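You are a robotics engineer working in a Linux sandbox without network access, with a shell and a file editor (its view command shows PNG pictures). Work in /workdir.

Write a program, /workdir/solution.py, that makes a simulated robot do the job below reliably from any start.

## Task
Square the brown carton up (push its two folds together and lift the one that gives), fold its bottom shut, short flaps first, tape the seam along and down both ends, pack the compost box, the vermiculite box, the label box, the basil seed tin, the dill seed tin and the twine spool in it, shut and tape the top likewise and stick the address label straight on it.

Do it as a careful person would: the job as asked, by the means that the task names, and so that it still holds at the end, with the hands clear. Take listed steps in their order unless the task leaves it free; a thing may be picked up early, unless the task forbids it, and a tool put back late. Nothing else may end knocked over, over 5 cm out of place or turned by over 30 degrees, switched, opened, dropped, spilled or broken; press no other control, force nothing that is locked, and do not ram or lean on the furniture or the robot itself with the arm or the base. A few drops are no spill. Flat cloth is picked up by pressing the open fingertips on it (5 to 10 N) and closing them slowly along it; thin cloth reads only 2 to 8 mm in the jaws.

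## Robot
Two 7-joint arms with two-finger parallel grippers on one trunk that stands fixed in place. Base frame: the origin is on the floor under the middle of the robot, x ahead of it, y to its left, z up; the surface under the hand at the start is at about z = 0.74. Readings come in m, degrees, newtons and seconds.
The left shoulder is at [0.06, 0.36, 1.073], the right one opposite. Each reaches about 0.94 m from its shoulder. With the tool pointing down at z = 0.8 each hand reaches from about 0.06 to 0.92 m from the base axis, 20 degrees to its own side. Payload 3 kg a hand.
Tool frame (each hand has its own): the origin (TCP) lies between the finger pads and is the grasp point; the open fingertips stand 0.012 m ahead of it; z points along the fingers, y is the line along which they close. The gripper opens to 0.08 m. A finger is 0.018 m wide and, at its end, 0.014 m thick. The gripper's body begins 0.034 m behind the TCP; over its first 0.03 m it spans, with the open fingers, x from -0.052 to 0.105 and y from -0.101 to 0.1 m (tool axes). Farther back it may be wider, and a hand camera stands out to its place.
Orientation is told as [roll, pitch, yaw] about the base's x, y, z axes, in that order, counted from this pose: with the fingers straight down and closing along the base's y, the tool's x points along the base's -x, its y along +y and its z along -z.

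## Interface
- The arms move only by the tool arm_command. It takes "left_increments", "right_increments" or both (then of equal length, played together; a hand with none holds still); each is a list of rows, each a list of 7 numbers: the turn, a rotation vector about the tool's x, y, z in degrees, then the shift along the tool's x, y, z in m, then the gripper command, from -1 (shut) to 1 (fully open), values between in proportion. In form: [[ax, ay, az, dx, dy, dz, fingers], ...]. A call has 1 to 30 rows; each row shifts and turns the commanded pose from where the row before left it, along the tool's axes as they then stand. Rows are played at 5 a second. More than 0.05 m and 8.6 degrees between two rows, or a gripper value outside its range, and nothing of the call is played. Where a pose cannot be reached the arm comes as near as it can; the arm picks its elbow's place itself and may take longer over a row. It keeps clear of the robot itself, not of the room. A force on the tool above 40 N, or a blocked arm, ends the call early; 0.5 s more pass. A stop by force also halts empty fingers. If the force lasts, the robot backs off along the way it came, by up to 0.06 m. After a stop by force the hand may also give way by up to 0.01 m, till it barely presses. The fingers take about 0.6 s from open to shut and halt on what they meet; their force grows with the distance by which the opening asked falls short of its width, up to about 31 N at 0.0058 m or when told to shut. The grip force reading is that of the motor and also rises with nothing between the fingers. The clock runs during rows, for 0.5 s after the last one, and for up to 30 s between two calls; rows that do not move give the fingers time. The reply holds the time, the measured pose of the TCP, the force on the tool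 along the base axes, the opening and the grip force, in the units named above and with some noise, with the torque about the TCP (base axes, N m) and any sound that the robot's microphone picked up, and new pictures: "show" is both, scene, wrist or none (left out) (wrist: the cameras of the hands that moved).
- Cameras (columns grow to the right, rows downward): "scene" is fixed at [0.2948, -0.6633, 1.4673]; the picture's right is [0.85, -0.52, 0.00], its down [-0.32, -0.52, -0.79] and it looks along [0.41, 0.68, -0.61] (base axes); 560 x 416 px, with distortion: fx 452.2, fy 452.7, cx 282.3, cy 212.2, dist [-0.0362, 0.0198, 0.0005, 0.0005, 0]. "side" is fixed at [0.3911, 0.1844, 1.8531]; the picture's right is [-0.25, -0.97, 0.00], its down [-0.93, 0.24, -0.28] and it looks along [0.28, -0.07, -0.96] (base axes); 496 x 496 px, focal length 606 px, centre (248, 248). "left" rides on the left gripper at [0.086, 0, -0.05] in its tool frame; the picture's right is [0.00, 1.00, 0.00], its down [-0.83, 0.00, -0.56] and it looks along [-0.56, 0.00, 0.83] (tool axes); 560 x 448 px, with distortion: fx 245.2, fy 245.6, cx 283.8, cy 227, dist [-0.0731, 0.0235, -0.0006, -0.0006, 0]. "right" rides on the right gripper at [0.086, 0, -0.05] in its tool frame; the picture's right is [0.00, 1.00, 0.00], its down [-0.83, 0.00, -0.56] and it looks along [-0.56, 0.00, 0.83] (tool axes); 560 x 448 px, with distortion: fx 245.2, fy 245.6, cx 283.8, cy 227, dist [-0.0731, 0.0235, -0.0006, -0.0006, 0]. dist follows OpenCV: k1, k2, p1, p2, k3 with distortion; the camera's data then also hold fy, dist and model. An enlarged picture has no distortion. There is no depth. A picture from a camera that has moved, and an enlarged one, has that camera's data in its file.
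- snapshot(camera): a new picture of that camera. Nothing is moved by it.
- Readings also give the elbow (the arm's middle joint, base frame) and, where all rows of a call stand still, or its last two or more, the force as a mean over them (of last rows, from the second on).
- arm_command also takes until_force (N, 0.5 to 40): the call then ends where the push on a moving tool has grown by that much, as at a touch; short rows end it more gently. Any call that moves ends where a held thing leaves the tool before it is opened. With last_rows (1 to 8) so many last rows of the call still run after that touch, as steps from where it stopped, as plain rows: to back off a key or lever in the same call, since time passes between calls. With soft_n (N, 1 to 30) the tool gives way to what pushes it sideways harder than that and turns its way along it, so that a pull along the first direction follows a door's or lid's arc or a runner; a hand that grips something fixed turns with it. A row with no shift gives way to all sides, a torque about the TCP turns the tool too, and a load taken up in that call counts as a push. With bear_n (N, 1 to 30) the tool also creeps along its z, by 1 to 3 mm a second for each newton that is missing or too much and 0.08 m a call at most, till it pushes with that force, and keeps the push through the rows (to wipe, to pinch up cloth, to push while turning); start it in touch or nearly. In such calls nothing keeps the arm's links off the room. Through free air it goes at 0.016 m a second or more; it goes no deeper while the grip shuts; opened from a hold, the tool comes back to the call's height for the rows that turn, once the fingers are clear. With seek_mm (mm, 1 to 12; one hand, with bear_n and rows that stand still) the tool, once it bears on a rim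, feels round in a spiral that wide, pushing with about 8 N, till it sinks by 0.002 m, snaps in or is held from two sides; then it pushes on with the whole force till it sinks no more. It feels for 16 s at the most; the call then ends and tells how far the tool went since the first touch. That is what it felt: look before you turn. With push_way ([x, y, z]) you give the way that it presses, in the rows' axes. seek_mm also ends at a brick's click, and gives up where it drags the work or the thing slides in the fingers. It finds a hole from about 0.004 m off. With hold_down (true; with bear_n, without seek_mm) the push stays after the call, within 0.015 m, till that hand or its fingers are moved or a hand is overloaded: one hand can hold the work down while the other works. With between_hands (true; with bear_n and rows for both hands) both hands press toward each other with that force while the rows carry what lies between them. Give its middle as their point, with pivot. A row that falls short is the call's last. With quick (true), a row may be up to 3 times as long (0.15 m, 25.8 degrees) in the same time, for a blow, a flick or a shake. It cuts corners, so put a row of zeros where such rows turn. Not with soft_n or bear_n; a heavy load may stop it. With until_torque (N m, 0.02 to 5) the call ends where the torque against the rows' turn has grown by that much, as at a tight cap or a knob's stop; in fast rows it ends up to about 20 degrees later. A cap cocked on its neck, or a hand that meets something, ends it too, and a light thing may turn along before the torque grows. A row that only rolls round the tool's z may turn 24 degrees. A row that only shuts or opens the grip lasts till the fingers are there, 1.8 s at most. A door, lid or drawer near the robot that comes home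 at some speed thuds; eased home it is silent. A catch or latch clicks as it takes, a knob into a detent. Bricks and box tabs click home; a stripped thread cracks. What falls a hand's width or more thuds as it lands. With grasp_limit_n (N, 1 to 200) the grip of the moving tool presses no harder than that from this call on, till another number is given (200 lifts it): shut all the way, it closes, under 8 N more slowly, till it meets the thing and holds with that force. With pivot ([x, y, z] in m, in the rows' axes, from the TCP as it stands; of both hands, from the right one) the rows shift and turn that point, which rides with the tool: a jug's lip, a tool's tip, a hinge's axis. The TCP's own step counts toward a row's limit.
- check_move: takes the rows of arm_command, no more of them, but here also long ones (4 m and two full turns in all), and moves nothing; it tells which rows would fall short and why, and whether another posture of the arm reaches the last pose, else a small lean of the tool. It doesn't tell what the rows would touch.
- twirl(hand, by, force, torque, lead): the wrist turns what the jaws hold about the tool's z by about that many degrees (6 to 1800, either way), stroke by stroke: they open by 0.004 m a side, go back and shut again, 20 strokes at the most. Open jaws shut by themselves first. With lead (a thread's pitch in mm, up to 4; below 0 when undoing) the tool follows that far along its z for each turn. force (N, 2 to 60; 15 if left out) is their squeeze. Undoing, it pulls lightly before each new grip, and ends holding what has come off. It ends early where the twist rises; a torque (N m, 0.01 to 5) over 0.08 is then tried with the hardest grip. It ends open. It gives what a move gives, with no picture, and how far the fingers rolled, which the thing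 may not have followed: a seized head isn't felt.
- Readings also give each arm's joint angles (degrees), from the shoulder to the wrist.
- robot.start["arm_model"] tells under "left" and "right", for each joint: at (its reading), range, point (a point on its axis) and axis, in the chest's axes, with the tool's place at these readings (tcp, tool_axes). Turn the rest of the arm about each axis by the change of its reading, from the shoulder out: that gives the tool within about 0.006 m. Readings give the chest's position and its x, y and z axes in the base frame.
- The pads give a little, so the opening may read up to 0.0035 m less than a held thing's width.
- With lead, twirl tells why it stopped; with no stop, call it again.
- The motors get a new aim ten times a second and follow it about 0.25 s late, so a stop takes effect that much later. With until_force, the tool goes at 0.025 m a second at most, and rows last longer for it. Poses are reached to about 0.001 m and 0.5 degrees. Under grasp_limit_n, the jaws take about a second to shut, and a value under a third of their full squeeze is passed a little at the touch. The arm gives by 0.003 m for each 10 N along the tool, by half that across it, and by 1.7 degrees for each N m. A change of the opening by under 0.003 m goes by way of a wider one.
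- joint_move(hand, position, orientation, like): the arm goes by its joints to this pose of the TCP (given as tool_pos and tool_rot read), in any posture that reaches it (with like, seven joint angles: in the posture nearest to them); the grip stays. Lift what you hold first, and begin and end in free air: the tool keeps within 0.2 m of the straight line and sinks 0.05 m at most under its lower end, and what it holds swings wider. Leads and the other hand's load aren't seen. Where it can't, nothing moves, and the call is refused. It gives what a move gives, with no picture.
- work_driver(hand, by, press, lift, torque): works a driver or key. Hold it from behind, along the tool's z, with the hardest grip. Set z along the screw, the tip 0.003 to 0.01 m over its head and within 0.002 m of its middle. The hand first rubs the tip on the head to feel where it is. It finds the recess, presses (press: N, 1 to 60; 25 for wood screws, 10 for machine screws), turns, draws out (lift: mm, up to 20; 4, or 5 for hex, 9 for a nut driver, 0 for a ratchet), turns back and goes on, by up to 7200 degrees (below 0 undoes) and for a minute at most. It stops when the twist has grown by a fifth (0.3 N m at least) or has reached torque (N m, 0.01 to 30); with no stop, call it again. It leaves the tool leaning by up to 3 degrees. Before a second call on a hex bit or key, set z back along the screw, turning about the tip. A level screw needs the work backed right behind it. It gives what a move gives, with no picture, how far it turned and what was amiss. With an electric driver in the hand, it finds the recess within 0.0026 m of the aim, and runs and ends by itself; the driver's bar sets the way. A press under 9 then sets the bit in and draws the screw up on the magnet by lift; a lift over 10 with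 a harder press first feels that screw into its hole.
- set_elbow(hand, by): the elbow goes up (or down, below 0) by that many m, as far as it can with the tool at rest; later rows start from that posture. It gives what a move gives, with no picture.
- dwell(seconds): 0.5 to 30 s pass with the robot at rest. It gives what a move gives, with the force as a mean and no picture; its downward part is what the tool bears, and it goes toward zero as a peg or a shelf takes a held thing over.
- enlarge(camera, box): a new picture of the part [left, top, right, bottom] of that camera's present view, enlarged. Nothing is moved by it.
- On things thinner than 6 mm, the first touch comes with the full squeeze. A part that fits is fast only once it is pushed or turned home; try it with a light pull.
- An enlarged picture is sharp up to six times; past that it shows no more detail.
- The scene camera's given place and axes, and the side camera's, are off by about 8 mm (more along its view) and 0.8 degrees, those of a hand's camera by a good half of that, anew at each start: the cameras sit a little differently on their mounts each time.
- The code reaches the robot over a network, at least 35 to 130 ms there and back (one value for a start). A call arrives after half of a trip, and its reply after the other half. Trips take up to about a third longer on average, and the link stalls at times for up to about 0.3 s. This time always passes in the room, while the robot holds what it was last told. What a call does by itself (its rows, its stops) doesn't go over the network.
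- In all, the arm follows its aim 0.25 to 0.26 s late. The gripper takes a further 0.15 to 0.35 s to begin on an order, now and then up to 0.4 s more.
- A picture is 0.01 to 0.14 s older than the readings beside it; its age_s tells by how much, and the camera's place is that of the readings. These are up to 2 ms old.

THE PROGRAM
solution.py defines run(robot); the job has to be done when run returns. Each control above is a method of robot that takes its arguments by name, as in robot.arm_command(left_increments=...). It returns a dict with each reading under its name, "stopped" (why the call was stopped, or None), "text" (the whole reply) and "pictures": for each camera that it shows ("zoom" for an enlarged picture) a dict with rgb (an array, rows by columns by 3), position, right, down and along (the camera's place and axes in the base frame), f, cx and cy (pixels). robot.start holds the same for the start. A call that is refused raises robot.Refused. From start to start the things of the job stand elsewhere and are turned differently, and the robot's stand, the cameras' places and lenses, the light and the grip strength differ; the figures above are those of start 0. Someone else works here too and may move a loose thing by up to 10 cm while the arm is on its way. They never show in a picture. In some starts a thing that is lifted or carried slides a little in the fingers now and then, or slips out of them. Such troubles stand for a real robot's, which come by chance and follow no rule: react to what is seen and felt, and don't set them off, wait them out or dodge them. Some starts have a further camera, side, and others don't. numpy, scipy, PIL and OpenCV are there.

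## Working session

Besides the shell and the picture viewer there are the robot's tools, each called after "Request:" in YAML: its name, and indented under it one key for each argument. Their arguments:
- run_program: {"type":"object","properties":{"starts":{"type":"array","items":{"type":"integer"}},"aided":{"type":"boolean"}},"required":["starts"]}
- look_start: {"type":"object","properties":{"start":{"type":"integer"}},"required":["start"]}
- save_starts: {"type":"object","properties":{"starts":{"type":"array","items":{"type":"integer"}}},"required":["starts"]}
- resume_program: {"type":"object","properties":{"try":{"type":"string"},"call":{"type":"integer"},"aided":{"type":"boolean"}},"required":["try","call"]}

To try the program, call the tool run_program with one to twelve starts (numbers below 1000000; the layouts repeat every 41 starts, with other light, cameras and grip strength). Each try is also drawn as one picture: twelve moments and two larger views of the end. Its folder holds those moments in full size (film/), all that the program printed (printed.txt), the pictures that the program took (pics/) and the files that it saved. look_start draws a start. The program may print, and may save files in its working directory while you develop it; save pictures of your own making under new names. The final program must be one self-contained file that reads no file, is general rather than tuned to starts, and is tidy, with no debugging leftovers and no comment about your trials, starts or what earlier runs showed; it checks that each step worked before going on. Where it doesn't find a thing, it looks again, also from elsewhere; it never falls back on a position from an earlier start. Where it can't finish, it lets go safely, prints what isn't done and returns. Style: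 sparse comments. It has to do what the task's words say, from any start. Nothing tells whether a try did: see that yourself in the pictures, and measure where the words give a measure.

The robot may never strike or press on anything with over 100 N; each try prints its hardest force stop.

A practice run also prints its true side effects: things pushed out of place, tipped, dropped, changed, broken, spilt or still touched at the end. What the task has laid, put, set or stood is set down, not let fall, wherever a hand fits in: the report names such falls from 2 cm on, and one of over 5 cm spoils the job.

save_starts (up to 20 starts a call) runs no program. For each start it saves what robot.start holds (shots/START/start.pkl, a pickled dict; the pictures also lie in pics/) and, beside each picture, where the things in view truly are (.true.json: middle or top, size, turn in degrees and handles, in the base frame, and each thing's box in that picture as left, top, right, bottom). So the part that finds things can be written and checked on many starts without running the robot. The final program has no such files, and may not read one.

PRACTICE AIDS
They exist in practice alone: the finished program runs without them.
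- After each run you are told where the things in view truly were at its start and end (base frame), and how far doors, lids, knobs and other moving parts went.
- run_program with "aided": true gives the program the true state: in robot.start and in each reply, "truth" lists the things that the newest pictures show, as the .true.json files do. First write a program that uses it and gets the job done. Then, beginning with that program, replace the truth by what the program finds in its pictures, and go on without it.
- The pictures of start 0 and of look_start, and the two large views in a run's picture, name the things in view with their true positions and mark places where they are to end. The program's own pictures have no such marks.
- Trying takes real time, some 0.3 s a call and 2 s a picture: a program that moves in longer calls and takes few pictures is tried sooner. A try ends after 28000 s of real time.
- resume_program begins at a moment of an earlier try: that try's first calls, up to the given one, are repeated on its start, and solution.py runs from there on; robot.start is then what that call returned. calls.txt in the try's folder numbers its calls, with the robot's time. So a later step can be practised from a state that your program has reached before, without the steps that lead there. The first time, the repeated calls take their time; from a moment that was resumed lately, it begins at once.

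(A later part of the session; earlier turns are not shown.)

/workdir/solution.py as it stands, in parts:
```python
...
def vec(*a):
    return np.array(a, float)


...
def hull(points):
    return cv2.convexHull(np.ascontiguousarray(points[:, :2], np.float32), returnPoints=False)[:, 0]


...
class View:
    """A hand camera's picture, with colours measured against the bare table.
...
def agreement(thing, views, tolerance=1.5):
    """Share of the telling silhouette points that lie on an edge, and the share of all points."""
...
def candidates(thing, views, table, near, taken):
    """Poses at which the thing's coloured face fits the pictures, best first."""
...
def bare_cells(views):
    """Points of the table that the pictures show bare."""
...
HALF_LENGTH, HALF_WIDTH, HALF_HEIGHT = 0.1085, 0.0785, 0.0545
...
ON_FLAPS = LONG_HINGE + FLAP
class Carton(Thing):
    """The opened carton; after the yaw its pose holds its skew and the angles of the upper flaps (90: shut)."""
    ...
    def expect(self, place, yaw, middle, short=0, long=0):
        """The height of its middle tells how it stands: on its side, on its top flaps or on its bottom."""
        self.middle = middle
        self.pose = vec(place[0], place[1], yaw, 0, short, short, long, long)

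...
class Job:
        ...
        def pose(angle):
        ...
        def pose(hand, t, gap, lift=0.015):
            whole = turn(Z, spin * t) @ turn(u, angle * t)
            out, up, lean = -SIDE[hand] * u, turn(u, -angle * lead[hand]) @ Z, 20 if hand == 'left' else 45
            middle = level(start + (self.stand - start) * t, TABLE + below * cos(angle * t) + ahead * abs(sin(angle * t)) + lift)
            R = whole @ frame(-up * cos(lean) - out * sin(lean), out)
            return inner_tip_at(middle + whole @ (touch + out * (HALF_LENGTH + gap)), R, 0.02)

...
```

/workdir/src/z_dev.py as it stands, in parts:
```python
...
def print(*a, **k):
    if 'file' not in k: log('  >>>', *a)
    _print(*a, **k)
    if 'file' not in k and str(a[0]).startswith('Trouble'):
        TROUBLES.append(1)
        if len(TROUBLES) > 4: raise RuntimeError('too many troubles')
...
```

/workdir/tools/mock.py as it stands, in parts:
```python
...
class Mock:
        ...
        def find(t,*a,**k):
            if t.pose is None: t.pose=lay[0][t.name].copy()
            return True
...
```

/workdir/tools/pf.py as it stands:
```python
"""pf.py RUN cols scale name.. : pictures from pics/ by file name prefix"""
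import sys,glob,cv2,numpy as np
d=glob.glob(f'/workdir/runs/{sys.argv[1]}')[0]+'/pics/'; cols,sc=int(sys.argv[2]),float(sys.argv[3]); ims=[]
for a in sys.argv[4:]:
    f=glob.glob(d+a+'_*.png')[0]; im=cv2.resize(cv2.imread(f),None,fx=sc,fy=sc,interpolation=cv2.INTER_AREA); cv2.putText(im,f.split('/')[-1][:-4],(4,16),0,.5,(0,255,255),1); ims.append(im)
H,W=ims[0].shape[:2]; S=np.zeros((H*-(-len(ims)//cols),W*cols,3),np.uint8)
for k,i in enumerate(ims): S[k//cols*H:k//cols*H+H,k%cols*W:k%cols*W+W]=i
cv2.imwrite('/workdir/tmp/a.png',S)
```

View /workdir/tmp/a.png

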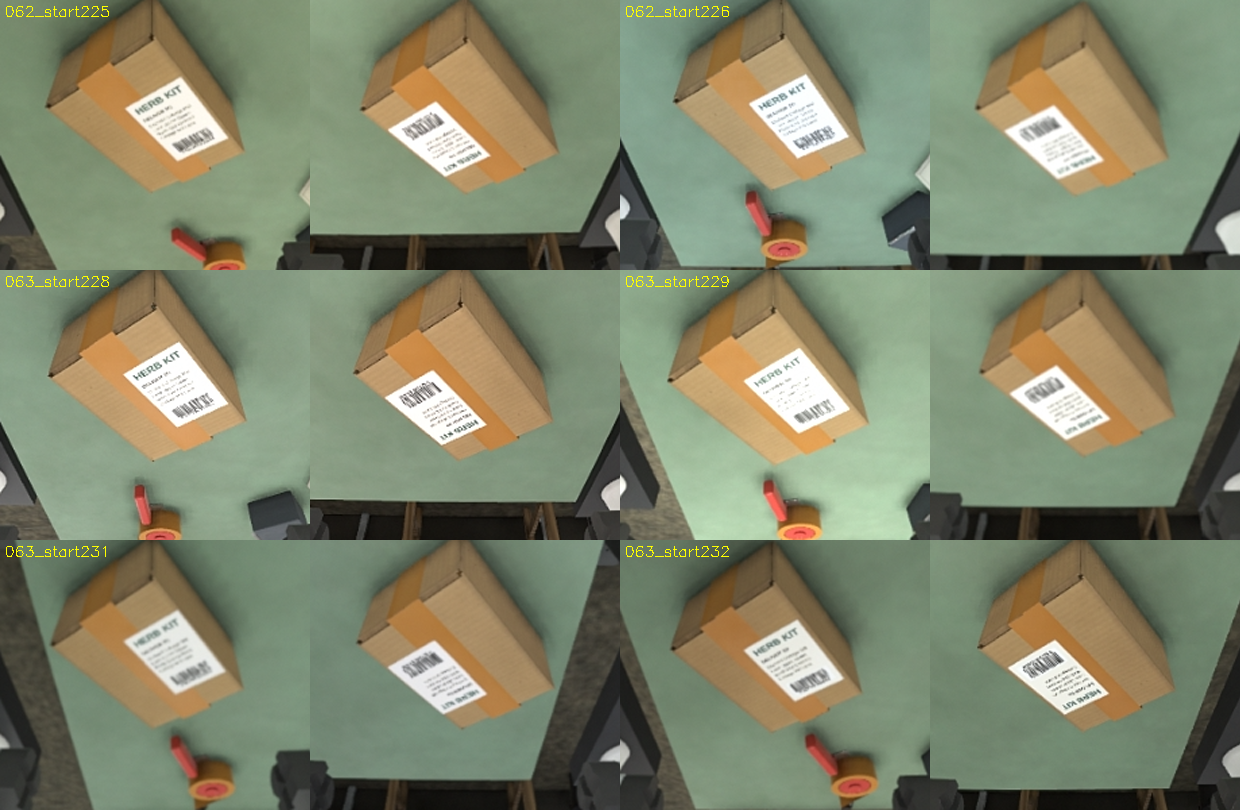

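View /workdir/runs/062_start224/film.png

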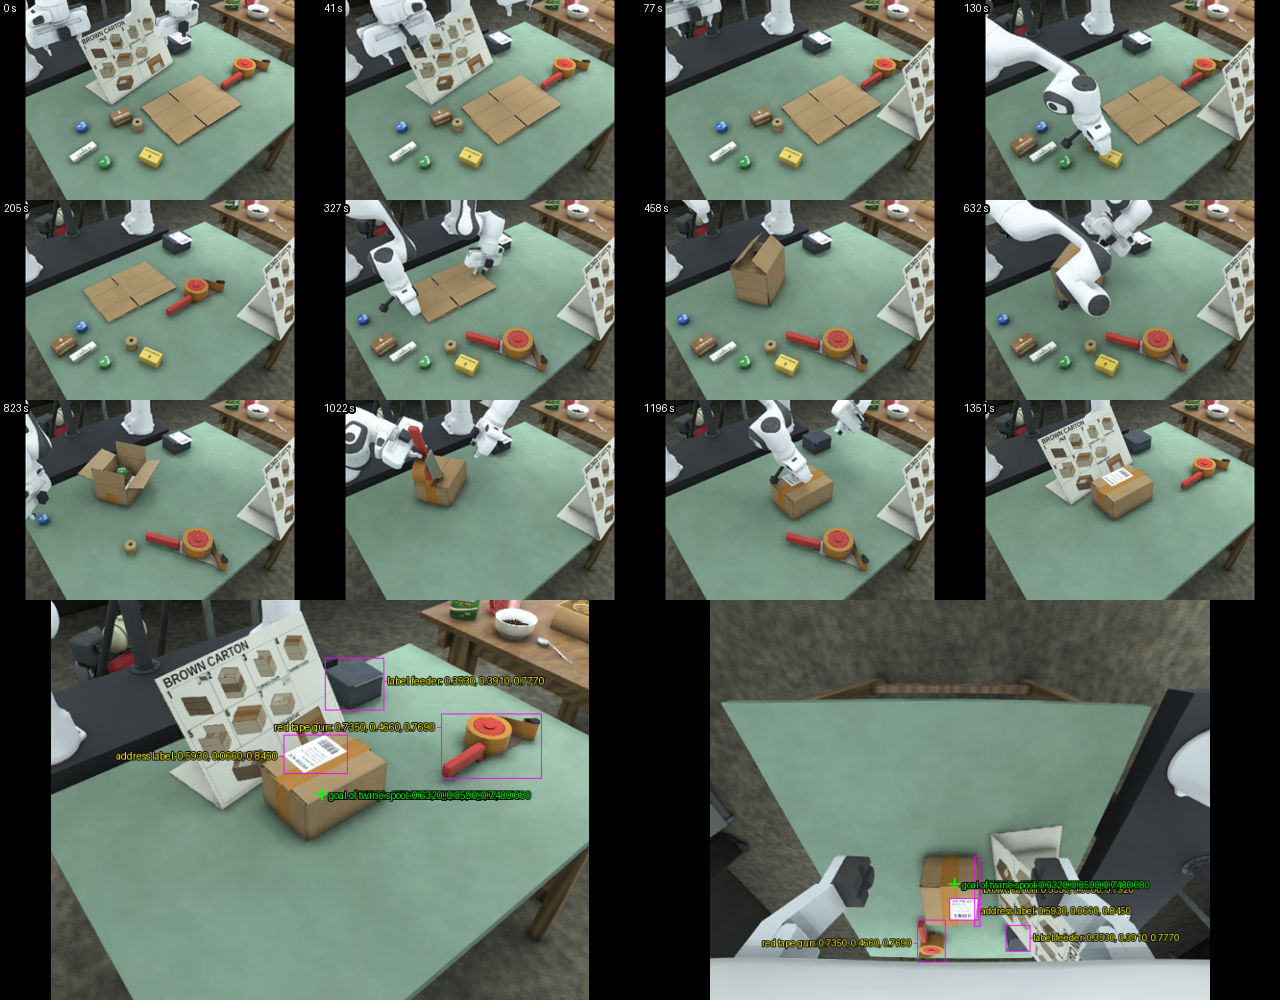

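Request:
run_program:
  starts: [233,235,237,238]

```text
start 233: the program ran to its end; ended at 947 s after 485 calls; force stops 0; side effects: none; picture: runs/064_start233/film.png
truly, at the start (base frame, m): brown carton middle [0.56, -0.048, 0.742], turned -121.0 degrees; compost box middle [0.665, 0.273, 0.76], turned 115.0 degrees; brown carton inside top [0.521, -0.025, 0.818], turned -121.0 degrees; vermiculite box middle [0.746, 0.362, 0.758], turned -180.0 degrees; label box middle [0.679, 0.135, 0.75], turned -166.0 degrees; basil seed tin middle [0.467, 0.322, 0.752], turned 25.0 degrees; dill seed tin middle [0.77, 0.229, 0.752], turned 71.0 degrees; twine spool middle [0.47, 0.225, 0.76], turned -8.0 degrees; address label middle [0.731, -0.386, 0.815], turned -104.0 degrees; brown carton back top flap middle [0.559, -0.222, 0.751], turned to 0.0 degrees (shut 90.0, open 0.0); brown carton right top flap middle [0.54, -0.246, 0.744], turned to -0.0 degrees (shut 90.0, open 0.0); brown carton back wall middle [0.483, -0.177, 0.751], turned to 178.0 degrees (shut 90.0, open 0.0); brown carton front top flap middle [0.636, -0.094, 0.742], turned to 0.0 degrees (shut 90.0, open 0.0); brown carton left top flap middle [0.648, -0.066, 0.748], turned to 0.0 degrees (shut 90.0, open 0.0); brown carton left wall middle [0.575, -0.022, 0.748], turned to 2.0 degrees (shut 90.0, open 0.0); brown carton back bottom flap middle [0.406, -0.131, 0.751], turned to 0.0 degrees (shut 90.0, open 0.0)
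truly, at the end (base frame, m): brown carton middle [0.523, 0.011, 0.792], turned -55.0 degrees; compost box middle [0.418, -0.009, 0.767], turned -55.0 degrees; brown carton inside top [0.46, -0.034, 0.748], turned -55.0 degrees; vermiculite box middle [0.477, -0.093, 0.765], turned -55.0 degrees; label box middle [0.475, 0.002, 0.756], turned 126.0 degrees; basil seed tin middle [0.426, -0.013, 0.8], turned -145.0 degrees; dill seed tin middle [0.452, -0.058, 0.793], turned 71.0 degrees; twine spool middle [0.509, -0.059, 0.767], turned 10.0 degrees; address label middle [0.494, -0.016, 0.845], turned 35.0 degrees; red tape gun middle [0.505, -0.512, 0.769], turned -81.0 degrees; label feeder middle [0.756, -0.392, 0.777], turned -104.0 degrees
truly, parts that move: brown carton back top flap turns from 90 (shut) to 0 (open) degrees: 0 at the start, -134.1 to 90.3 on the way, 89.9 at the end; brown carton right top flap turns from 90 (shut) to 0 (open) degrees: -0 at the start, -0 to 95.2 on the way, 89.8 at the end; brown carton back wall turns from 90 (shut) to 0 (open) degrees: 178 at the start, 46.3 to 178 on the way, 90.9 at the end; brown carton front top flap turns from 90 (shut) to 0 (open) degrees: 0 at the start, -132.4 to 90.3 on the way, 90.1 at the end; brown carton left top flap turns from 90 (shut) to 0 (open) degrees: 0 at the start, 0 to 93.7 on the way, 89.8 at the end; brown carton left wall turns from 90 (shut) to 0 (open) degrees: 2 at the start, 2 to 133.7 on the way, 89.1 at the end; brown carton back bottom flap turns from 90 (shut) to 0 (open) degrees: 0 at the start, -68.8 to 90.3 on the way, 90 at the end; brown carton left bottom flap turns from 90 (shut) to 0 (open) degrees: 0 at the start, 0 to 147.3 on the way, 89.7 at the end
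The carton is packed, taped and labelled.

start 235: the program ran to its end; ended at 1054 s after 535 calls; force stops 0; side effects: none; picture: runs/064_start235/film.png
truly, at the start (base frame, m): brown carton middle [0.615, -0.072, 0.742], turned -89.0 degrees; compost box middle [0.649, 0.236, 0.76], turned 97.0 degrees; brown carton inside top [0.57, -0.073, 0.819], turned -89.0 degrees; vermiculite box middle [0.678, 0.112, 0.758], turned -125.0 degrees; label box middle [0.776, 0.19, 0.75], turned -100.0 degrees; basil seed tin middle [0.663, 0.386, 0.752], turned 33.0 degrees; dill seed tin middle [0.57, 0.274, 0.752], turned 75.0 degrees; twine spool middle [0.891, 0.319, 0.76], turned 37.0 degrees; address label middle [0.836, -0.432, 0.815], turned -75.0 degrees; brown carton back wall middle [0.617, -0.222, 0.751], turned to 178.0 degrees (shut 90.0, open 0.0); brown carton back bottom flap middle [0.528, -0.224, 0.751], turned to 0.0 degrees (shut 90.0, open 0.0); brown carton back top flap middle [0.706, -0.22, 0.751], turned to 0.0 degrees (shut 90.0, open 0.0); brown carton left wall middle [0.614, -0.042, 0.749], turned to 2.0 degrees (shut 90.0, open 0.0); brown carton front bottom flap middle [0.526, -0.074, 0.742], turned to 0.0 degrees (shut 90.0, open 0.0); brown carton front top flap middle [0.703, -0.07, 0.742], turned to 0.0 degrees (shut 90.0, open 0.0); brown carton left bottom flap middle [0.529, -0.043, 0.749], turned to 0.0 degrees (shut 90.0, open 0.0)
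truly, at the end (base frame, m): brown carton middle [0.526, 0.011, 0.792], turned -57.0 degrees; compost box middle [0.426, -0.009, 0.767], turned -56.0 degrees; brown carton inside top [0.462, -0.031, 0.748], turned -57.0 degrees; vermiculite box middle [0.475, -0.087, 0.765], turned -59.0 degrees; label box middle [0.477, 0.003, 0.756], turned 126.0 degrees; basil seed tin middle [0.426, -0.012, 0.8], turned -153.0 degrees; dill seed tin middle [0.454, -0.059, 0.798], turned 101.0 degrees; twine spool middle [0.512, -0.06, 0.767], turned 55.0 degrees; address label middle [0.493, -0.011, 0.845], turned 34.0 degrees; red tape gun middle [0.601, -0.481, 0.769], turned -98.0 degrees; label feeder middle [0.862, -0.425, 0.777], turned -74.0 degrees; brown carton right wall middle [0.521, -0.121, 0.792], turned to 89.3 degrees (shut 90.0, open 0.0); brown carton right top flap middle [0.5, -0.09, 0.839], turned to 89.7 degrees (shut 90.0, open 0.0)
truly, parts that move: brown carton back wall turns from 90 (shut) to 0 (open) degrees: 178 at the start, 46.2 to 178 on the way, 90.7 at the end; brown carton back bottom flap turns from 90 (shut) to 0 (open) degrees: 0 at the start, -70.2 to 90.3 on the way, 90 at the end; brown carton back top flap turns from 90 (shut) to 0 (open) degrees: 0 at the start, -132.9 to 90 on the way, 89.7 at the end; brown carton left wall turns from 90 (shut) to 0 (open) degrees: 2 at the start, 2 to 92 on the way, 89.3 at the end; brown carton front bottom flap turns from 90 (shut) to 0 (open) degrees: 0 at the start, -68.4 to 90.3 on the way, 90 at the end; brown carton front top flap turns from 90 (shut) to 0 (open) degrees: 0 at the start, -130.8 to 90 on the way, 90 at the end; brown carton left bottom flap turns from 90 (shut) to 0 (open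) degrees: 0 at the start, 0 to 147.5 on the way, 89.7 at the end; brown carton right bottom flap turns from 90 (shut) to 0 (open) degrees: -0 at the start, -0 to 141.9 on the way, 89.7 at the end
Trouble: the tape gun slipped out of the fingers.
Trouble: stopped in row 8 (right hand): the held thing left the tool.
Trouble: the tape gun slipped out of the fingers.
The carton is packed, taped and labelled.

start 237: the program ran to its end; ended at 1073 s after 533 calls; force stops 0; side effects: none; picture: runs/064_start237/film.png
truly, at the start (base frame, m): brown carton middle [0.59, 0.032, 0.742], turned -85.0 degrees; compost box middle [0.582, 0.272, 0.76], turned 38.0 degrees; brown carton inside top [0.546, 0.028, 0.818], turned -85.0 degrees; vermiculite box middle [0.751, 0.265, 0.758], turned -4.0 degrees; label box middle [0.789, -0.056, 0.75], turned 104.0 degrees; basil seed tin middle [0.748, 0.391, 0.752], turned 28.0 degrees; dill seed tin middle [0.567, 0.387, 0.752], turned -59.0 degrees; twine spool middle [0.841, 0.345, 0.76], turned -36.0 degrees; address label middle [0.794, -0.283, 0.815], turned -96.0 degrees; brown carton back wall middle [0.603, -0.117, 0.751], turned to 178.0 degrees (shut 90.0, open 0.0); brown carton back top flap middle [0.691, -0.11, 0.751], turned to 0.0 degrees (shut 90.0, open 0.0); brown carton back bottom flap middle [0.514, -0.125, 0.751], turned to 0.0 degrees (shut 90.0, open 0.0); brown carton left bottom flap middle [0.503, 0.055, 0.748], turned to 0.0 degrees (shut 90.0, open 0.0); brown carton front top flap middle [0.679, 0.04, 0.742], turned to 0.0 degrees (shut 90.0, open 0.0); brown carton left wall middle [0.587, 0.062, 0.748], turned to 2.0 degrees (shut 90.0, open 0.0); brown carton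 left top flap middle [0.672, 0.069, 0.748], turned to 0.0 degrees (shut 90.0, open 0.0)
truly, at the end (base frame, m): brown carton middle [0.516, 0.013, 0.792], turned -54.0 degrees; compost box middle [0.415, -0.009, 0.767], turned -54.0 degrees; brown carton inside top [0.454, -0.033, 0.748], turned -54.0 degrees; vermiculite box middle [0.464, -0.084, 0.765], turned 126.0 degrees; label box middle [0.468, 0.003, 0.756], turned 128.0 degrees; basil seed tin middle [0.413, -0.007, 0.8], turned -153.0 degrees; dill seed tin middle [0.446, -0.058, 0.797], turned -45.0 degrees; twine spool middle [0.506, -0.058, 0.767], turned -48.0 degrees; address label middle [0.487, -0.018, 0.845], turned 36.0 degrees; red tape gun middle [0.617, -0.398, 0.769], turned -99.0 degrees; teaspoon middle [0.64, -0.75, 0.857], turned -15.0 degrees; bowl of vermiculite middle [0.78, -0.75, 0.875], turned -90.0 degrees; label feeder middle [0.82, -0.285, 0.777], turned -95.0 degrees
truly, parts that move: brown carton back wall turns from 90 (shut) to 0 (open) degrees: 178 at the start, 46.8 to 178 on the way, 91.2 at the end; brown carton back top flap turns from 90 (shut) to 0 (open) degrees: 0 at the start, -133.2 to 90.1 on the way, 89.8 at the end; brown carton back bottom flap turns from 90 (shut) to 0 (open) degrees: 0 at the start, -68.3 to 90.3 on the way, 90 at the end; brown carton left bottom flap turns from 90 (shut) to 0 (open) degrees: 0 at the start, 0 to 148 on the way, 89.7 at the end; brown carton front top flap turns from 90 (shut) to 0 (open) degrees: 0 at the start, -131.7 to 90.1 on the way, 90 at the end; brown carton left wall turns from 90 (shut) to 0 (open) degrees: 2 at the start, 2 to 133.2 on the way, 88.8 at the end; brown carton left top flap turns from 90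 (shut) to 0 (open) degrees: 0 at the start, 0 to 95.2 on the way, 89.7 at the end; brown carton front bottom flap turns from 90 (shut) to 0 (open) degrees: 0 at the start, -67.6 to 90.3 on the way, 90 at the end
Trouble: the tape gun slipped out of the fingers.
Trouble: the tape gun slipped out of the fingers.
Trouble: stopped in row 8 (left hand): the held thing left the tool.
The carton is packed, taped and labelled.

start 238: the program ran to its end; ended at 472 s after 247 calls; force stops 0; side effects: none; picture: runs/064_start238/film.png
truly, at the start (base frame, m): brown carton middle [0.587, 0.007, 0.742], turned 1.0 degrees; compost box middle [0.776, -0.222, 0.76], turned 76.0 degrees; brown carton inside top [0.588, -0.037, 0.818], turned 1.0 degrees; vermiculite box middle [0.586, -0.375, 0.758], turned -164.0 degrees; label box middle [0.399, -0.202, 0.75], turned -76.0 degrees; basil seed tin middle [0.679, -0.233, 0.752], turned -162.0 degrees; dill seed tin middle [0.506, -0.253, 0.752], turned -114.0 degrees; twine spool middle [0.379, -0.312, 0.76], turned -122.0 degrees; address label middle [0.432, 0.402, 0.815], turned 76.0 degrees; brown carton left top flap middle [0.556, 0.092, 0.748], turned to 0.0 degrees (shut 90.0, open 0.0); brown carton front top flap middle [0.586, 0.096, 0.742], turned to 0.0 degrees (shut 90.0, open 0.0); leaflet middle [0.356, 0.083, 0.873], turned 90.0 degrees; brown carton left wall middle [0.557, 0.007, 0.748], turned to 2.0 degrees (shut 90.0, open 0.0); brown carton back top flap middle [0.736, 0.099, 0.751], turned to 0.0 degrees (shut 90.0, open 0.0); brown carton left bottom flap middle [0.559, -0.078, 0.748], turned to 0.0 degrees (shut 90.0, open 0.0); brown carton back wall middle [0.737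, 0.01, 0.751], turned to 178.0 degrees (shut 90.0, open 0.0)
truly, at the end (base frame, m): brown carton middle [0.38, 0.065, 0.742], turned -45.0 degrees; compost box middle [0.776, -0.222, 0.76], turned 76.0 degrees; vermiculite box middle [0.586, -0.375, 0.758], turned -164.0 degrees; label box middle [0.382, -0.395, 0.75], turned -16.0 degrees; basil seed tin middle [0.697, -0.279, 0.752], turned -163.0 degrees; dill seed tin middle [0.684, -0.363, 0.752], turned -110.0 degrees; twine spool middle [0.379, -0.312, 0.76], turned -122.0 degrees; address label middle [0.432, 0.402, 0.815], turned 76.0 degrees; label feeder middle [0.407, 0.408, 0.777], turned 76.0 degrees; leaflet middle [0.88, 0.379, 0.873], turned 91.0 degrees; brown carton left top flap middle [0.392, 0.173, 0.809], turned to 0.4 degrees (shut 90.0, open 0.0); brown carton back top flap middle [0.496, 0.073, 0.874], turned to 1.6 degrees (shut 90.0, open 0.0)
truly, parts that move: brown carton left top flap turns from 90 (shut) to 0 (open) degrees: 0 at the start, 0 to 0.4 on the way, 0.4 at the end; brown carton front top flap turns from 90 (shut) to 0 (open) degrees: 0 at the start, 0 to 1 on the way, 1 at the end; brown carton left wall turns from 90 (shut) to 0 (open) degrees: 2 at the start, 2 to 91.7 on the way, 59.6 at the end; brown carton back top flap turns from 90 (shut) to 0 (open) degrees: 0 at the start, 0 to 2.6 on the way, 1.6 at the end; brown carton left bottom flap turns from 90 (shut) to 0 (open) degrees: 0 at the start, 0 to 0 on the way, 0 at the end; brown carton back wall turns from 90 (shut) to 0 (open) degrees: 178 at the start, 45.8 to 178 on the way, 120.4 at the end; brown carton front bottom flap turns from 90 (shut) to 0 (open) degrees: 0 at the start, 0 to 0.1 on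 the way, 0.1 at the end; brown carton back bottom flap turns from 90 (shut) to 0 (open) degrees: 0 at the start, 0 to 0.5 on the way, 0.5 at the end
Trouble: the carton is not as it should be.
Trouble: the carton is not as it should be.
Trouble: the carton is not as it should be.
Trouble: the carton is not as it should be.
Trouble: the carton is not as it should be.
Trouble: the carton is not as it should be.
Trouble: the carton is not as it should be.
Trouble: the carton is not as it should be.
Trouble: the carton is not as it should be.
Stopped: it did not work out. Not done: stand it on end, shut and tape its bottom, turn it over, pack the goods, shut and tape its top, stick the label on, put things back.
```

View /workdir/runs/064_start238/film.png

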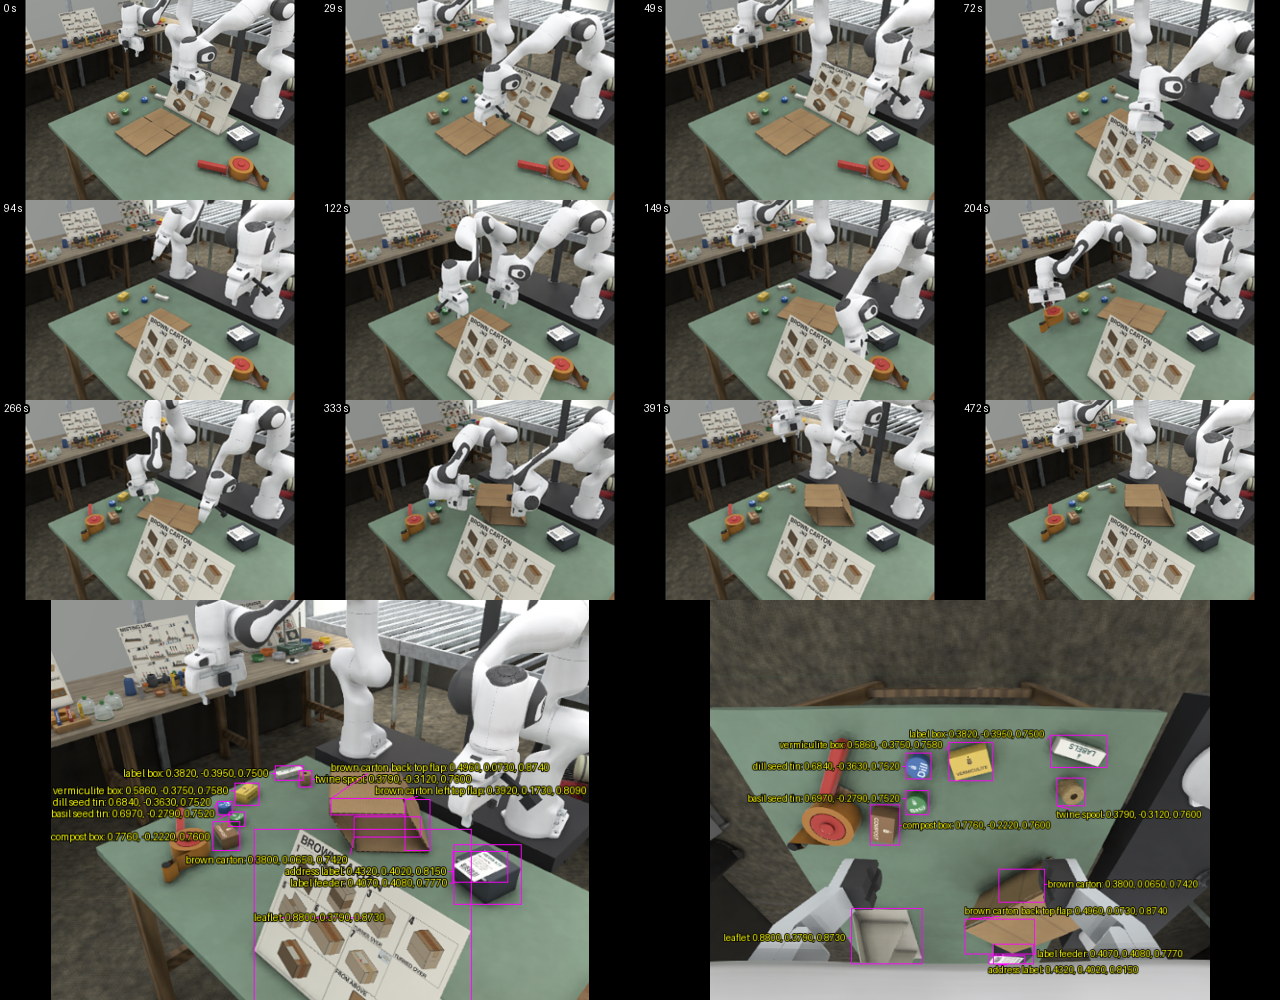

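```bash
cd /workdir; ls runs/064_start238/pics | grep png | tr '\n' ' '; echo; tail -75 runs/064_start238/calls.txt | tr '\n' ';'; grep -n "def feel_folds" -A128 src/f_job.py
```

```text
000_left.png 000_right.png 000_scene.png 000_side.png 003_left.png 004_right.png 007_left.png 008_right.png 010_left.png 011_right.png 014_left.png 015_right.png 017_left.png 018_right.png 021_left.png 022_right.png 026_left.png 027_right.png 030_left.png 031_right.png 033_left.png 034_right.png 037_left.png 038_right.png 040_left.png 041_right.png 060_left.png 063_left.png 064_right.png 066_left.png 067_right.png 070_left.png 071_right.png 073_left.png 074_right.png 077_left.png 078_right.png 083_right.png 098_right.png 101_left.png 102_right.png 109_left.png 110_right.png 117_left.png 122_left.png 126_left.png 132_left.png 136_right.png 141_right.png 145_right.png 151_right.png 154_right.png 166_right.png 168_right.png 180_right.png 202_left.png 203_right.png 218_left.png 219_right.png 228_left.png 229_right.png 236_left.png 237_right.png 243_left.png 244_right.png 251_left.png 252_right.png 259_left.png 260_right.png 266_left.png 267_right.png 274_left.png 275_right.png 282_left.png 283_right.png 
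173 320.5 s joint_move;174 322.1 s joint_move;175 323.2 s joint_move;176 325.2 s arm_command;177 326.4 s arm_command;178 328.1 s arm_command;179 329.3 s arm_command;180 333.5 s arm_command;181 335.7 s arm_command;182 337.2 s arm_command;183 340.9 s arm_command;184 341.0 s snapshot;185 341.1 s snapshot;186 344.6 s arm_command;187 346.4 s arm_command;188 348.2 s arm_command;189 351.4 s arm_command;190 355.0 s joint_move;191 356.8 s joint_move;192 359.2 s arm_command;193 359.3 s snapshot;194 359.4 s snapshot;195 363.3 s arm_command;196 365.1 s arm_command;197 366.9 s arm_command;198 370.1 s arm_command;199 373.3 s arm_command;200 373.4 s snapshot;201 373.6 s snapshot;202 377.1 s arm_command;203 378.9 s arm_command;204 380.7 s arm_command;205 383.9 s arm_command;206 387.1 s arm_command;207 387.2 s snapshot;208 387.4 s snapshot;209 391.1 s arm_command;210 392.9 s arm_command;211 394.7 s arm_command;212 397.9 s arm_command;213 401.1 s arm_command;214 401.2 s snapshot;215 401.3 s snapshot;216 405.9 s arm_command;217 407.8 s arm_command;218 409.6 s arm_command;219 412.8 s arm_command;220 416.0 s arm_command;221 416.1 s snapshot;222 416.2 s snapshot;223 421.1 s arm_command;224 423.0 s arm_command;225 424.8 s arm_command;226 428.0 s arm_command;227 431.2 s arm_command;228 431.3 s snapshot;229 431.5 s snapshot;230 435.9 s arm_command;231 437.7 s arm_command;232 439.6 s arm_command;233 442.0 s arm_command;234 444.5 s arm_command;235 444.6 s snapshot;236 444.7 s snapshot;237 449.7 s arm_command;238 451.5 s arm_command;239 453.3 s arm_command;240 456.5 s arm_command;241 459.7 s arm_command;242 459.8 s snapshot;243 460.0 s snapshot;244 464.6 s arm_command;245 466.4 s arm_command;246 468.2 s arm_command;247 471.5 s arm_command;480:    def feel_folds(self):
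481-        """Sets the fingertips against both folds of the flat carton; returns where the lower one is."""
482-        arms, c, u = self.arms, self.flat.centre(), self.flat.axis()
483-        still, mover = self.fold_hands(u)
484-        push = self.wall_pusher(c + 0.0295 * u + CARD * Z, u)
485-        stop = inner_tip_at(c - 0.192 * u + CARD * Z, leaning(-u, 8), 0.06)
486-        beside = shifted(push(2.3), 0.017 * u - 0.0005 * Z)
487-        arms.travel({still: shifted(stop, 0.03 * Z), mover: shifted(beside, 0.03 * Z)}, TABLE + 0.1,
488-                    {still: [stop, (stop[0], leaning(-u, 28))], mover: [push(a) for a in steps(3, 133, 10)]})
489-        arms.go({still: [shifted(stop, 0.008 * Z)], mover: [beside]}, step=0.012)
490-        for hand, pose, low in ((still, stop, 0.001), (mover, beside, 0.0042)):
491-            beyond = arms.touch(hand, shifted(pose, -low * Z), -0.005 * Z, 2.5, 0.002)
492-            if abs(beyond) > 0.005:
493-                raise Failed('the table was not felt beside the carton')
494-            arms.mount[hand][8] -= beyond
495-            arms.resync(hand)
496-        arms.go({still: [stop, shifted(stop, 0.01 * u)], mover: [beside]}, step=0.004)
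497-        if abs(arms.touch(mover, shifted(beside, -0.014 * u), -0.012 * u, 4, 0.005)) > 0.012:
498-            raise Failed('the fold was not felt')
499-        return arms.place(still) + arms.axes(still) @ vec(-0.009, 0, TIP)
500-
501-    def raise_wall(self, corner, u, start, end):
502-        """One hand stops the lower fold; the other pushes the fold that gives and lifts it past upright."""
503-        arms, (still, mover) = self.arms, self.fold_hands(u)
504-        push = self.wall_pusher(level(corner + 0.2095 * u, TABLE + CARD), u)
505-
506-        def stopping(angle):
507-            lean = np.interp(angle, (30, 60), (8, 28))
508-            z = 0.018 * sin(lean) + np.interp(angle, (20, 40), (0.001, 0.0035))
509-            back = np.interp(angle, (0, 30, 60, 75), (0, -0.001, 0.001, -0.001))
510-            if angle > 70:
511-                back = min(back, ((z + 0.0644) * cos(angle) - CARD) / sin(angle) - 0.0126)
512-            return inner_tip_at(level(corner + back * u, TABLE + z), leaning(-u, lean), 0.06)
513-
514-        angles = [start] + [a for a in (3, 5, 7, 10, 10, 10, *range(13, 65, 3), *range(66, 95, 2)) if a > start]
515-        ways = {still: [stopping(a) for a in angles], mover: [push(a) for a in angles]}
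516-        if self.carton.pose is not None:
517-            clear = {still: shifted(ways[still][0], -0.012 * u + 0.002 * Z), mover: shifted(ways[mover][0], 0.012 * u + 0.003 * Z)}
518-            arms.travel({h: shifted(pose, 0.06 * Z) for h, pose in clear.items()}, self.height(), ways)
519-            arms.go({h: [pose] for h, pose in clear.items()}, step=0.015)
520-        self.carton.expect(corner + 0.1045 * u, bearing(u), HALF_WIDTH)
521-        arms.go(ways, step=0.012, hold=2)
522-        arms.shift(still, -0.01 * u + 0.01 * Z, -0.035 * u + 0.12 * Z)
523-        self.rest(still)
524-        arms.move(mover, *map(push, steps(96, end, 3)))
525-        arms.wait(7)
526-        arms.move(mover, *map(push, steps(end - 3, 90, -3)), hold=2)
527-        arms.shift(mover, 0.01 * Z + 0.003 * u, step=0.005)
528-        arms.shift(mover, 0.05 * Z + 0.04 * u)
529-
530-    def square_up(self):
531-        if self.carton.pose is None:
532-            self.bring_flat()
533-            self.raise_wall(self.feel_folds(), self.flat.axis(), 2.3, 133)
534-        for extra in range(RETRIES):
535-            middle, u, _ = self.measure()
536-            if self.carton.pose[3] < 9:
537-                self.front = np.cross(Z, u)
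538-                return
539-            self.raise_wall(middle - 0.1045 * u, u, max(2.3, 90 - self.carton.pose[3]), 135 + 3 * extra)
540-        raise Failed('the carton does not stay square')
541-
542-    # ------------------------------------------------------------ turning the carton
543-
544-    def tumble(self, angle, ahead, touch, lead=(0.5, 0.6)):
545-        """Lifts the carton between both hands, turns it about its length and stands it at the work place."""
546-        arms, carton, lead = self.arms, self.carton, dict(zip(HANDS, lead))
547-        start, below = carton.centre(carton.middle), carton.middle
548-        spin = wrap(self.stand[2] - carton.pose[2], 180)
549-        u = heading(self.stand[2] - spin)
550-        touch = touch[0] * np.cross(Z, u) + touch[1] * Z
551-
552-        def pose(hand, t, gap, lift=0.015):
553-            whole = turn(Z, spin * t) @ turn(u, angle * t)
554-            out, up, lean = -SIDE[hand] * u, turn(u, -angle * lead[hand]) @ Z, 20 if hand == 'left' else 45
555-            middle = level(start + (self.stand - start) * t, TABLE + below * cos(angle * t) + ahead * abs(sin(angle * t)) + lift)
556-            R = whole @ frame(-up * cos(lean) - out * sin(lean), out)
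557-            return inner_tip_at(middle + whole @ (touch + out * (HALF_LENGTH + gap)), R, 0.02)
558-
559-        times = np.linspace(0, 1, 17)
560-        arms.fly({h: [pose(h, 0, 0.04, 0.1)] for h in HANDS},
561-                 {h: [pose(h, 0, 0.03, 0), *[pose(h, t, 0) for t in times], pose(h, 1, 0.03, 0.12)] for h in HANDS})
562-        arms.go({h: [pose(h, 0, 0.03, 0.02), pose(h, 0, 0.015, 0)] for h in HANDS})
563-        gap = -0.002
564-        for _ in range(4):
565-            arms.go({h: [pose(h, 0, gap, 0)] for h in HANDS}, step=0.006, hold=2)
566-            squeeze = (arms.force('right') - arms.force('left')) @ u / 2
567-            if squeeze > 6.5 or gap < -0.008:
568-                break
569-            gap -= min(0.003, (8.5 - squeeze) / 2400)
570-        if squeeze < 4:
571-            arms.go({h: [pose(h, 0, 0.03, 0), pose(h, 0, 0.04, 0.12)] for h in HANDS})
572-            raise Failed('the carton was not between the hands')
573-        arms.go({h: [pose(h, t, gap) for t in times] for h in HANDS}, step=0.02)
574-        arms.go({h: [pose(h, 1, gap, 0), pose(h, 1, 0.01, 0)] for h in HANDS}, step=0.004)
575-        arms.go({h: [pose(h, 1, 0.03, 0), pose(h, 1, 0.03, 0.12)] for h in HANDS})
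576-        carton.expect(self.stand, self.stand[2], ahead, *(() if angle else carton.pose[[4, 6]]))
577-
578-    def stand_up(self):
579-        """Stands the open carton on its top flaps."""
580-        if self.carton.middle == HALF_WIDTH:
581-            if self.carton.axis()[1] < 0:
582-                self.tumble(-90, ON_FLAPS, (-0.015, 0.053), (0.3, 0.3))
583-            else:
584-                self.tumble(90, ON_FLAPS, (0.015, 0.053))
585-            self.measure()
586-
587-    def turn_over(self):
588-        self.carton.bottom, self.stand = HALF_HEIGHT, level(self.stand, UPRIGHT_YAW)
589-        for below, ahead, touch in ((ON_FLAPS, HALF_WIDTH, (0.053, 0.025)), (HALF_WIDTH, HALF_HEIGHT, (0.015, 0.053))):
590-            if self.carton.middle == below:
591-                self.tumble(90, ahead, touch)
592-                self.measure()
593-
594-    # ------------------------------------------------------------ flaps
595-
596-    def frame(self):
597-        return self.carton.centre(self.carton.middle), self.carton.axis(), np.cross(Z, self.carton.axis())
598-
599-    def hinges(self, long):
600-        """For each hand, the middle of a long or short flap's hinge and the way out from it."""
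601-        middle, u, w = self.frame()
602-        return {h: (middle + (LONG_HINGE * Z + 0.075 * out if long else SHORT_HINGE * Z + 0.105 * out), out)
603-                for h, out in facing(w if long else u).items()}
604-
605-    def splay(self, long, angle):
606-        """Bends two flaps outward, out of the hands' way."""
607-        arms, hinges, flaps = self.arms, self.hinges(long), slice(6, 8) if long else slice(4, 6)
608-        start = max(0, *self.carton.pose[flaps]) + 10
```

```bash
cd /workdir; python3 tools/pf.py 064_start238 3 0.8 109 110 202 203 218 219; cp tmp/a.png tmp/b.png; python3 - <<'E'
import cv2,glob,numpy as np
fs=sorted(glob.glob('/workdir/runs/064_start238/film/*'))[8:11]; print(fs)
cv2.imwrite('/workdir/tmp/c.png',np.hstack([cv2.resize(cv2.imread(f),None,fx=.8,fy=.8) for f in fs]))
E
sed -n 150,186p runs/064_start238/calls.txt | tr '\n' ';'
```

```text
['/workdir/runs/064_start238/film/08_266s.png', '/workdir/runs/064_start238/film/09_333s.png', '/workdir/runs/064_start238/film/10_391s.png']
150 262.7 s arm_command;151 262.8 s snapshot;152 266.3 s arm_command;153 267.5 s arm_command;154 269.3 s arm_command;155 270.8 s arm_command;156 272.5 s arm_command;157 274.3 s arm_command;158 280.9 s arm_command;159 283.9 s arm_command;160 285.8 s arm_command;161 289.3 s arm_command;162 292.9 s joint_move;163 296.4 s arm_command;164 304.0 s dwell;165 308.0 s arm_command;166 309.2 s arm_command;167 310.3 s arm_command;168 314.3 s arm_command;169 314.4 s snapshot;170 314.5 s snapshot;171 316.3 s joint_move;172 318.4 s arm_command;173 320.5 s joint_move;174 322.1 s joint_move;175 323.2 s joint_move;176 325.2 s arm_command;177 326.4 s arm_command;178 328.1 s arm_command;179 329.3 s arm_command;180 333.5 s arm_command;181 335.7 s arm_command;182 337.2 s arm_command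;183 340.9 s arm_command;184 341.0 s snapshot;185 341.1 s snapshot;186 344.6 s arm_command;
```

View /workdir/tmp/b.png

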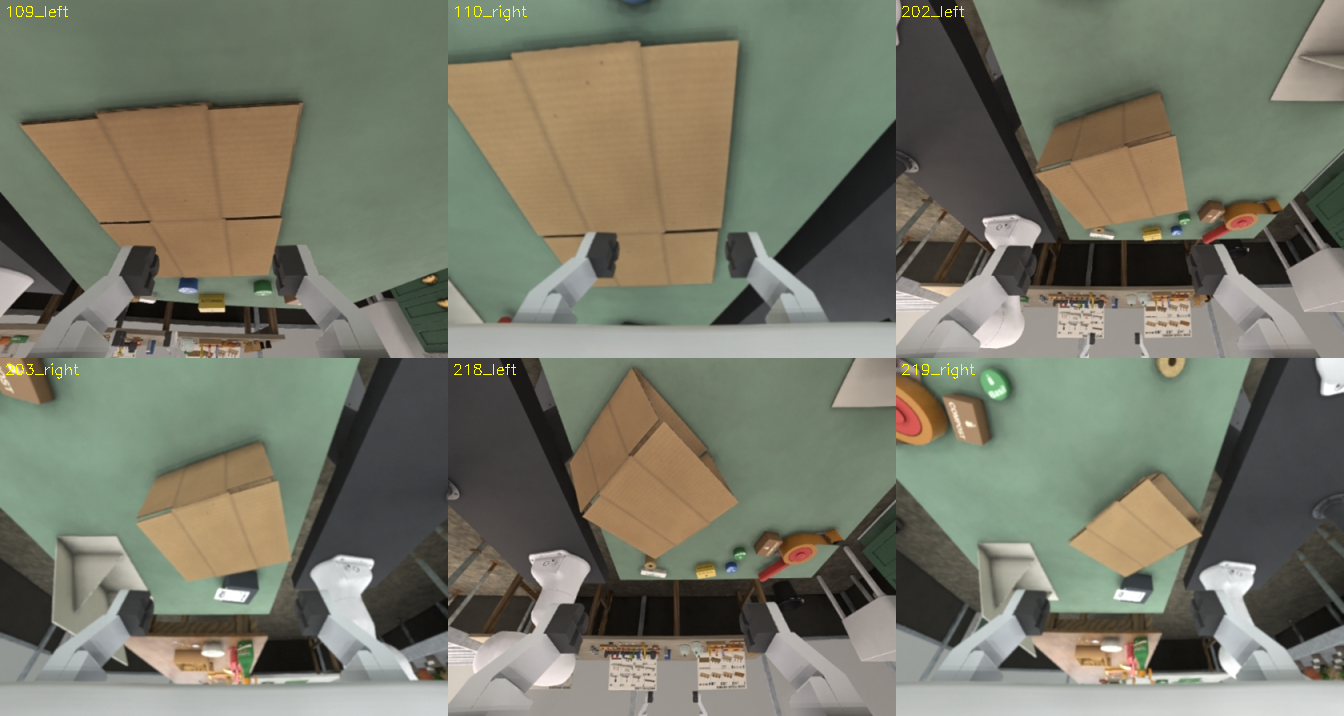

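View /workdir/tmp/c.png

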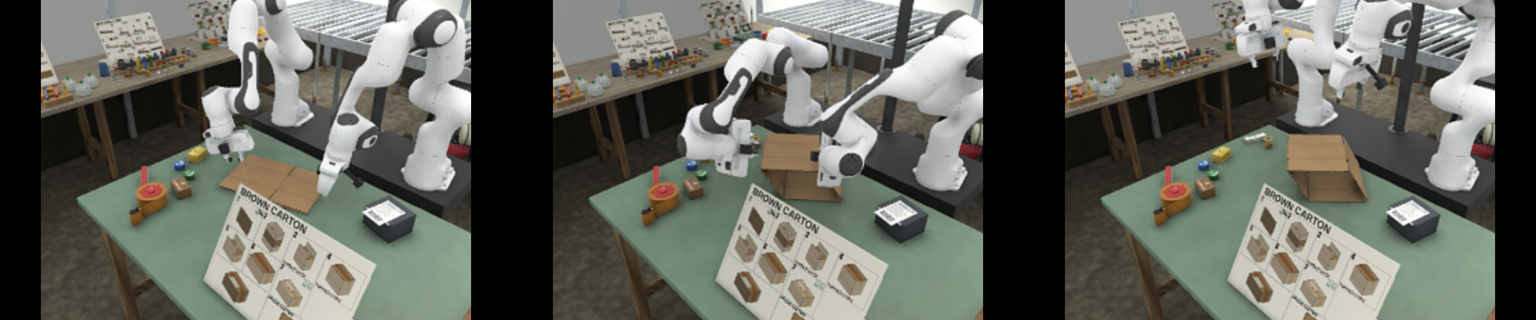

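```bash
cd /workdir; cat > tmp/r238.py <<'E'
import sys,json,glob,time; sys.path.insert(0,'/workdir')
from solution import *
np.set_printoptions(precision=3,suppress=True,linewidth=170)
def load(n,gap=.08,run='064_start238'):
    f=glob.glob(f'/workdir/runs/{run}/pics/{n}_*.png')[0]; p=json.load(open(f[:-4]+'.json')); p['rgb']=cv2.imread(f)[...,::-1]
    return View(p,np.zeros(9),gap,None)
if __name__=='__main__':
    vs=[load(n) for n in ('003','004','007','008','010','011','014','015','017','018')]; b=bare_cells(vs); table=b[hull(b),:2]; print(table.min(0),table.max(0)); np.save('/workdir/tmp/t238.npy',table)
    c=Carton(); v=[load(202),load(203)]; print(v[0].eye,v[1].eye)
    c.expect(vec(.45,.04),-75,HALF_WIDTH); print(find(c,v,table,c.pose,(),2.5),c.pose,agreement(c,v))
    v=[load(218),load(219)]; print(v[0].eye,v[1].eye)
    for mid in (HALF_WIDTH,ON_FLAPS):
      for skew in (0,20,40,55) if mid==HALF_WIDTH else (0,):
        c.expect(vec(.46,-.035),-55,mid); c.pose[3]=skew; t=time.time(); print(mid,skew,find(c,v,table,c.pose,(),2.5),c.pose,agreement(c,v),round(time.time()-t,1))
    print(list(candidates(c,v,table,vec(.46,-.035),())))
E
python3 tmp/r238.py & TRACE=stand_up python3 tools/mock.py -v 33 | head -50; wait
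```

```text
[ 0.22  -0.474] [1.06 0.75]
[0.461 0.344 1.151] [ 0.451 -0.243  1.152]
False [  0.45   0.04 -75.     0.     0.     0.     0.     0.  ] (np.float64(0.25257731958762886), np.float64(0.21875))
[0.46  0.258 1.196] [ 0.461 -0.328  1.197]
0.0785 0 False [  0.46   -0.035 -55.      0.      0.      0.      0.      0.   ] (np.float64(0.11904761904761904), np.float64(0.08620689655172414)) 0.2
0.0785 20 True [  0.37    0.072 -45.574  35.194   0.      0.      0.      0.   ] (np.float64(0.6086956521739131), np.float64(0.4666666666666667)) 0.2
0.0785 40 True [  0.37    0.072 -45.531  35.205   0.      0.      0.      0.   ] (np.float64(0.6049382716049383), np.float64(0.46445497630331756)) 0.2
0.0785 55 False [  0.46   -0.035 -55.     55.      0.      0.      0.      0.   ] (np.float64(0.1450381679389313), np.float64(0.08296943231441048)) 0.2
0.126 0 False [  0.46   -0.035 -55.      0.      0.      0.      0.      0.   ] (np.float64(0.05555555555555555), np.float64(0.02586206896551724)) 0.5
[array([  0.404,   0.105, 140.   ]), array([ 0.364,  0.105, 40.   ]), array([  0.432,   0.077, 130.   ])]
   find the things 20 17
   square the carton 171 276
       171 tumble 1694 r [ 0.477 -0.107  0.973] [60, -7, -36, 147, 82, 38, -163]
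       jm l [0.435 0.239 1.083] [ -35.  -46.   43.  149.   46.   67. -106.]
       jm l [0.398 0.211 0.996] [ -20.  -53.   56.  169.   78.   38. -109.]
       jm l [0.39  0.206 0.979] [ -30.  -84.   75.  171.  100.   64. -109.]
       175 tumble 1694 l [0.39  0.206 0.979] [-30, -84, 75, 171, 100, 64, -109]
       176 tumble 1696 l [0.397 0.181 0.879] [-35, -79, 99, 167, 125, 56, -113] r [ 0.47  -0.083  0.873] [61, 13, -35, 143, 104, 46, -180]
       177 tumble 1699 l [0.401 0.165 0.879] [-35, -79, 99, 165, 124, 55, -111] r [ 0.466 -0.066  0.873] [62, 13, -33, 143, 106, 45, -180]
       178 tumble 1707 l [0.441 0.097 0.9  ] [-101, -46, 110, 129, 85, 112, -79] r [ 0.575 -0.103  0.897] [29, 66, -29, 55, 52, 134, -88]
       179 tumble 1708 l [0.434 0.107 0.885] [-102, -48, 111, 130, 85, 112, -81] r [ 0.581 -0.113  0.882] [28, 69, -28, 51, 52, 134, -88]
       180 tumble 1709 l [0.423 0.123 1.005] [-87, -37, 89, 134, 76, 115, -72] r [ 0.593 -0.129  1.002] [24, 62, -28, 46, 53, 144, -81]
       181 look 1233 l [0.46  0.161 1.165] [-62, -60, 55, 125, 57, 100, -108] r [ 0.46  -0.231  1.165] [51, -33, -31, 133, -6, 71, -65]
       jm r [ 0.46  -0.231  1.165] [ 17. -27.  -4. 133.  10.  71. -79.]
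       185 rest 1248 l [0.602 0.456 1.08 ] [-109, -45, 82, 114, 45, 79, -132]
       jm l [0.602 0.456 1.12 ] [ -10.   -1.   -0.  113.   -0.   68. -100.]
   stand it on end 188 310
   shut and tape its bottom 292 559
   turn it over 313 598
   pack the goods 414 813
   shut and tape its top 515 1057
   stick the label on 575 1168
   put things back 658 1306
33 done 658 calls 1306 s; cpu 54 jm 66 elbow 4
     77 6>bring_flat:1581>put_aside:1505>put_down:1498>set_down:1467 right margin j4 4.925 (array([ 0.384, -0.396,  0.831]), array([ -24.,   -3.,   19.,  169.,    4.,   13., -173.]))
     79 square_up:1666>bring_flat:1583>approach:1400 right margin j4 4.59 (array([ 0.384, -0.396,  0.861]), array([ -22.,  -10.,   18.,  169.,    9.,   21., -177.]))
     158 square_up:1667>raise_wall:1656 left margin j4 4.47 (array([0.405, 0.223, 0.878]), array([-93.,  28.,  96., 170.,  -8.,   5., -65.]))
     159 square_up:1667>raise_wall:1657>rest:1248 left margin j4 4.282 (array([0.405, 0.223, 0.908]), array([-106.,   30.,  109.,  170.,  -11.,   12.,  -61.]))
     174 stand_up:1716>tumble:1694 left margin j4 2.502 (array([0.39 , 0.206, 0.979]), array([ -30.,  -84.,   75.,  171.,  100.,   64., -109.]))
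     176 stand_up:1716>tumble:1696 left margin j4 2.741 (array([0.391, 0.201, 0.939]), array([ -31.,  -81.,   85.,  171.,  111.,   61., -111.]))
     318 pack:1989>open_top:1986>splay:1751 right wrist spin -107.847 [-40. -39. 104. 158. 108.  24. -64.]
     320 pack:1989>open_top:1986>splay:1752 right wrist spin -107.846 [-40. -39. 104. 158. 108.  24. -64.]
     635 put_back:1561>put_down:1498>set_down:1462 left margin j4 4.935 (array([0.309, 0.083, 0.987]), array([ 15., -40.,  47., 169.,   8.,  24., -38.]))
```

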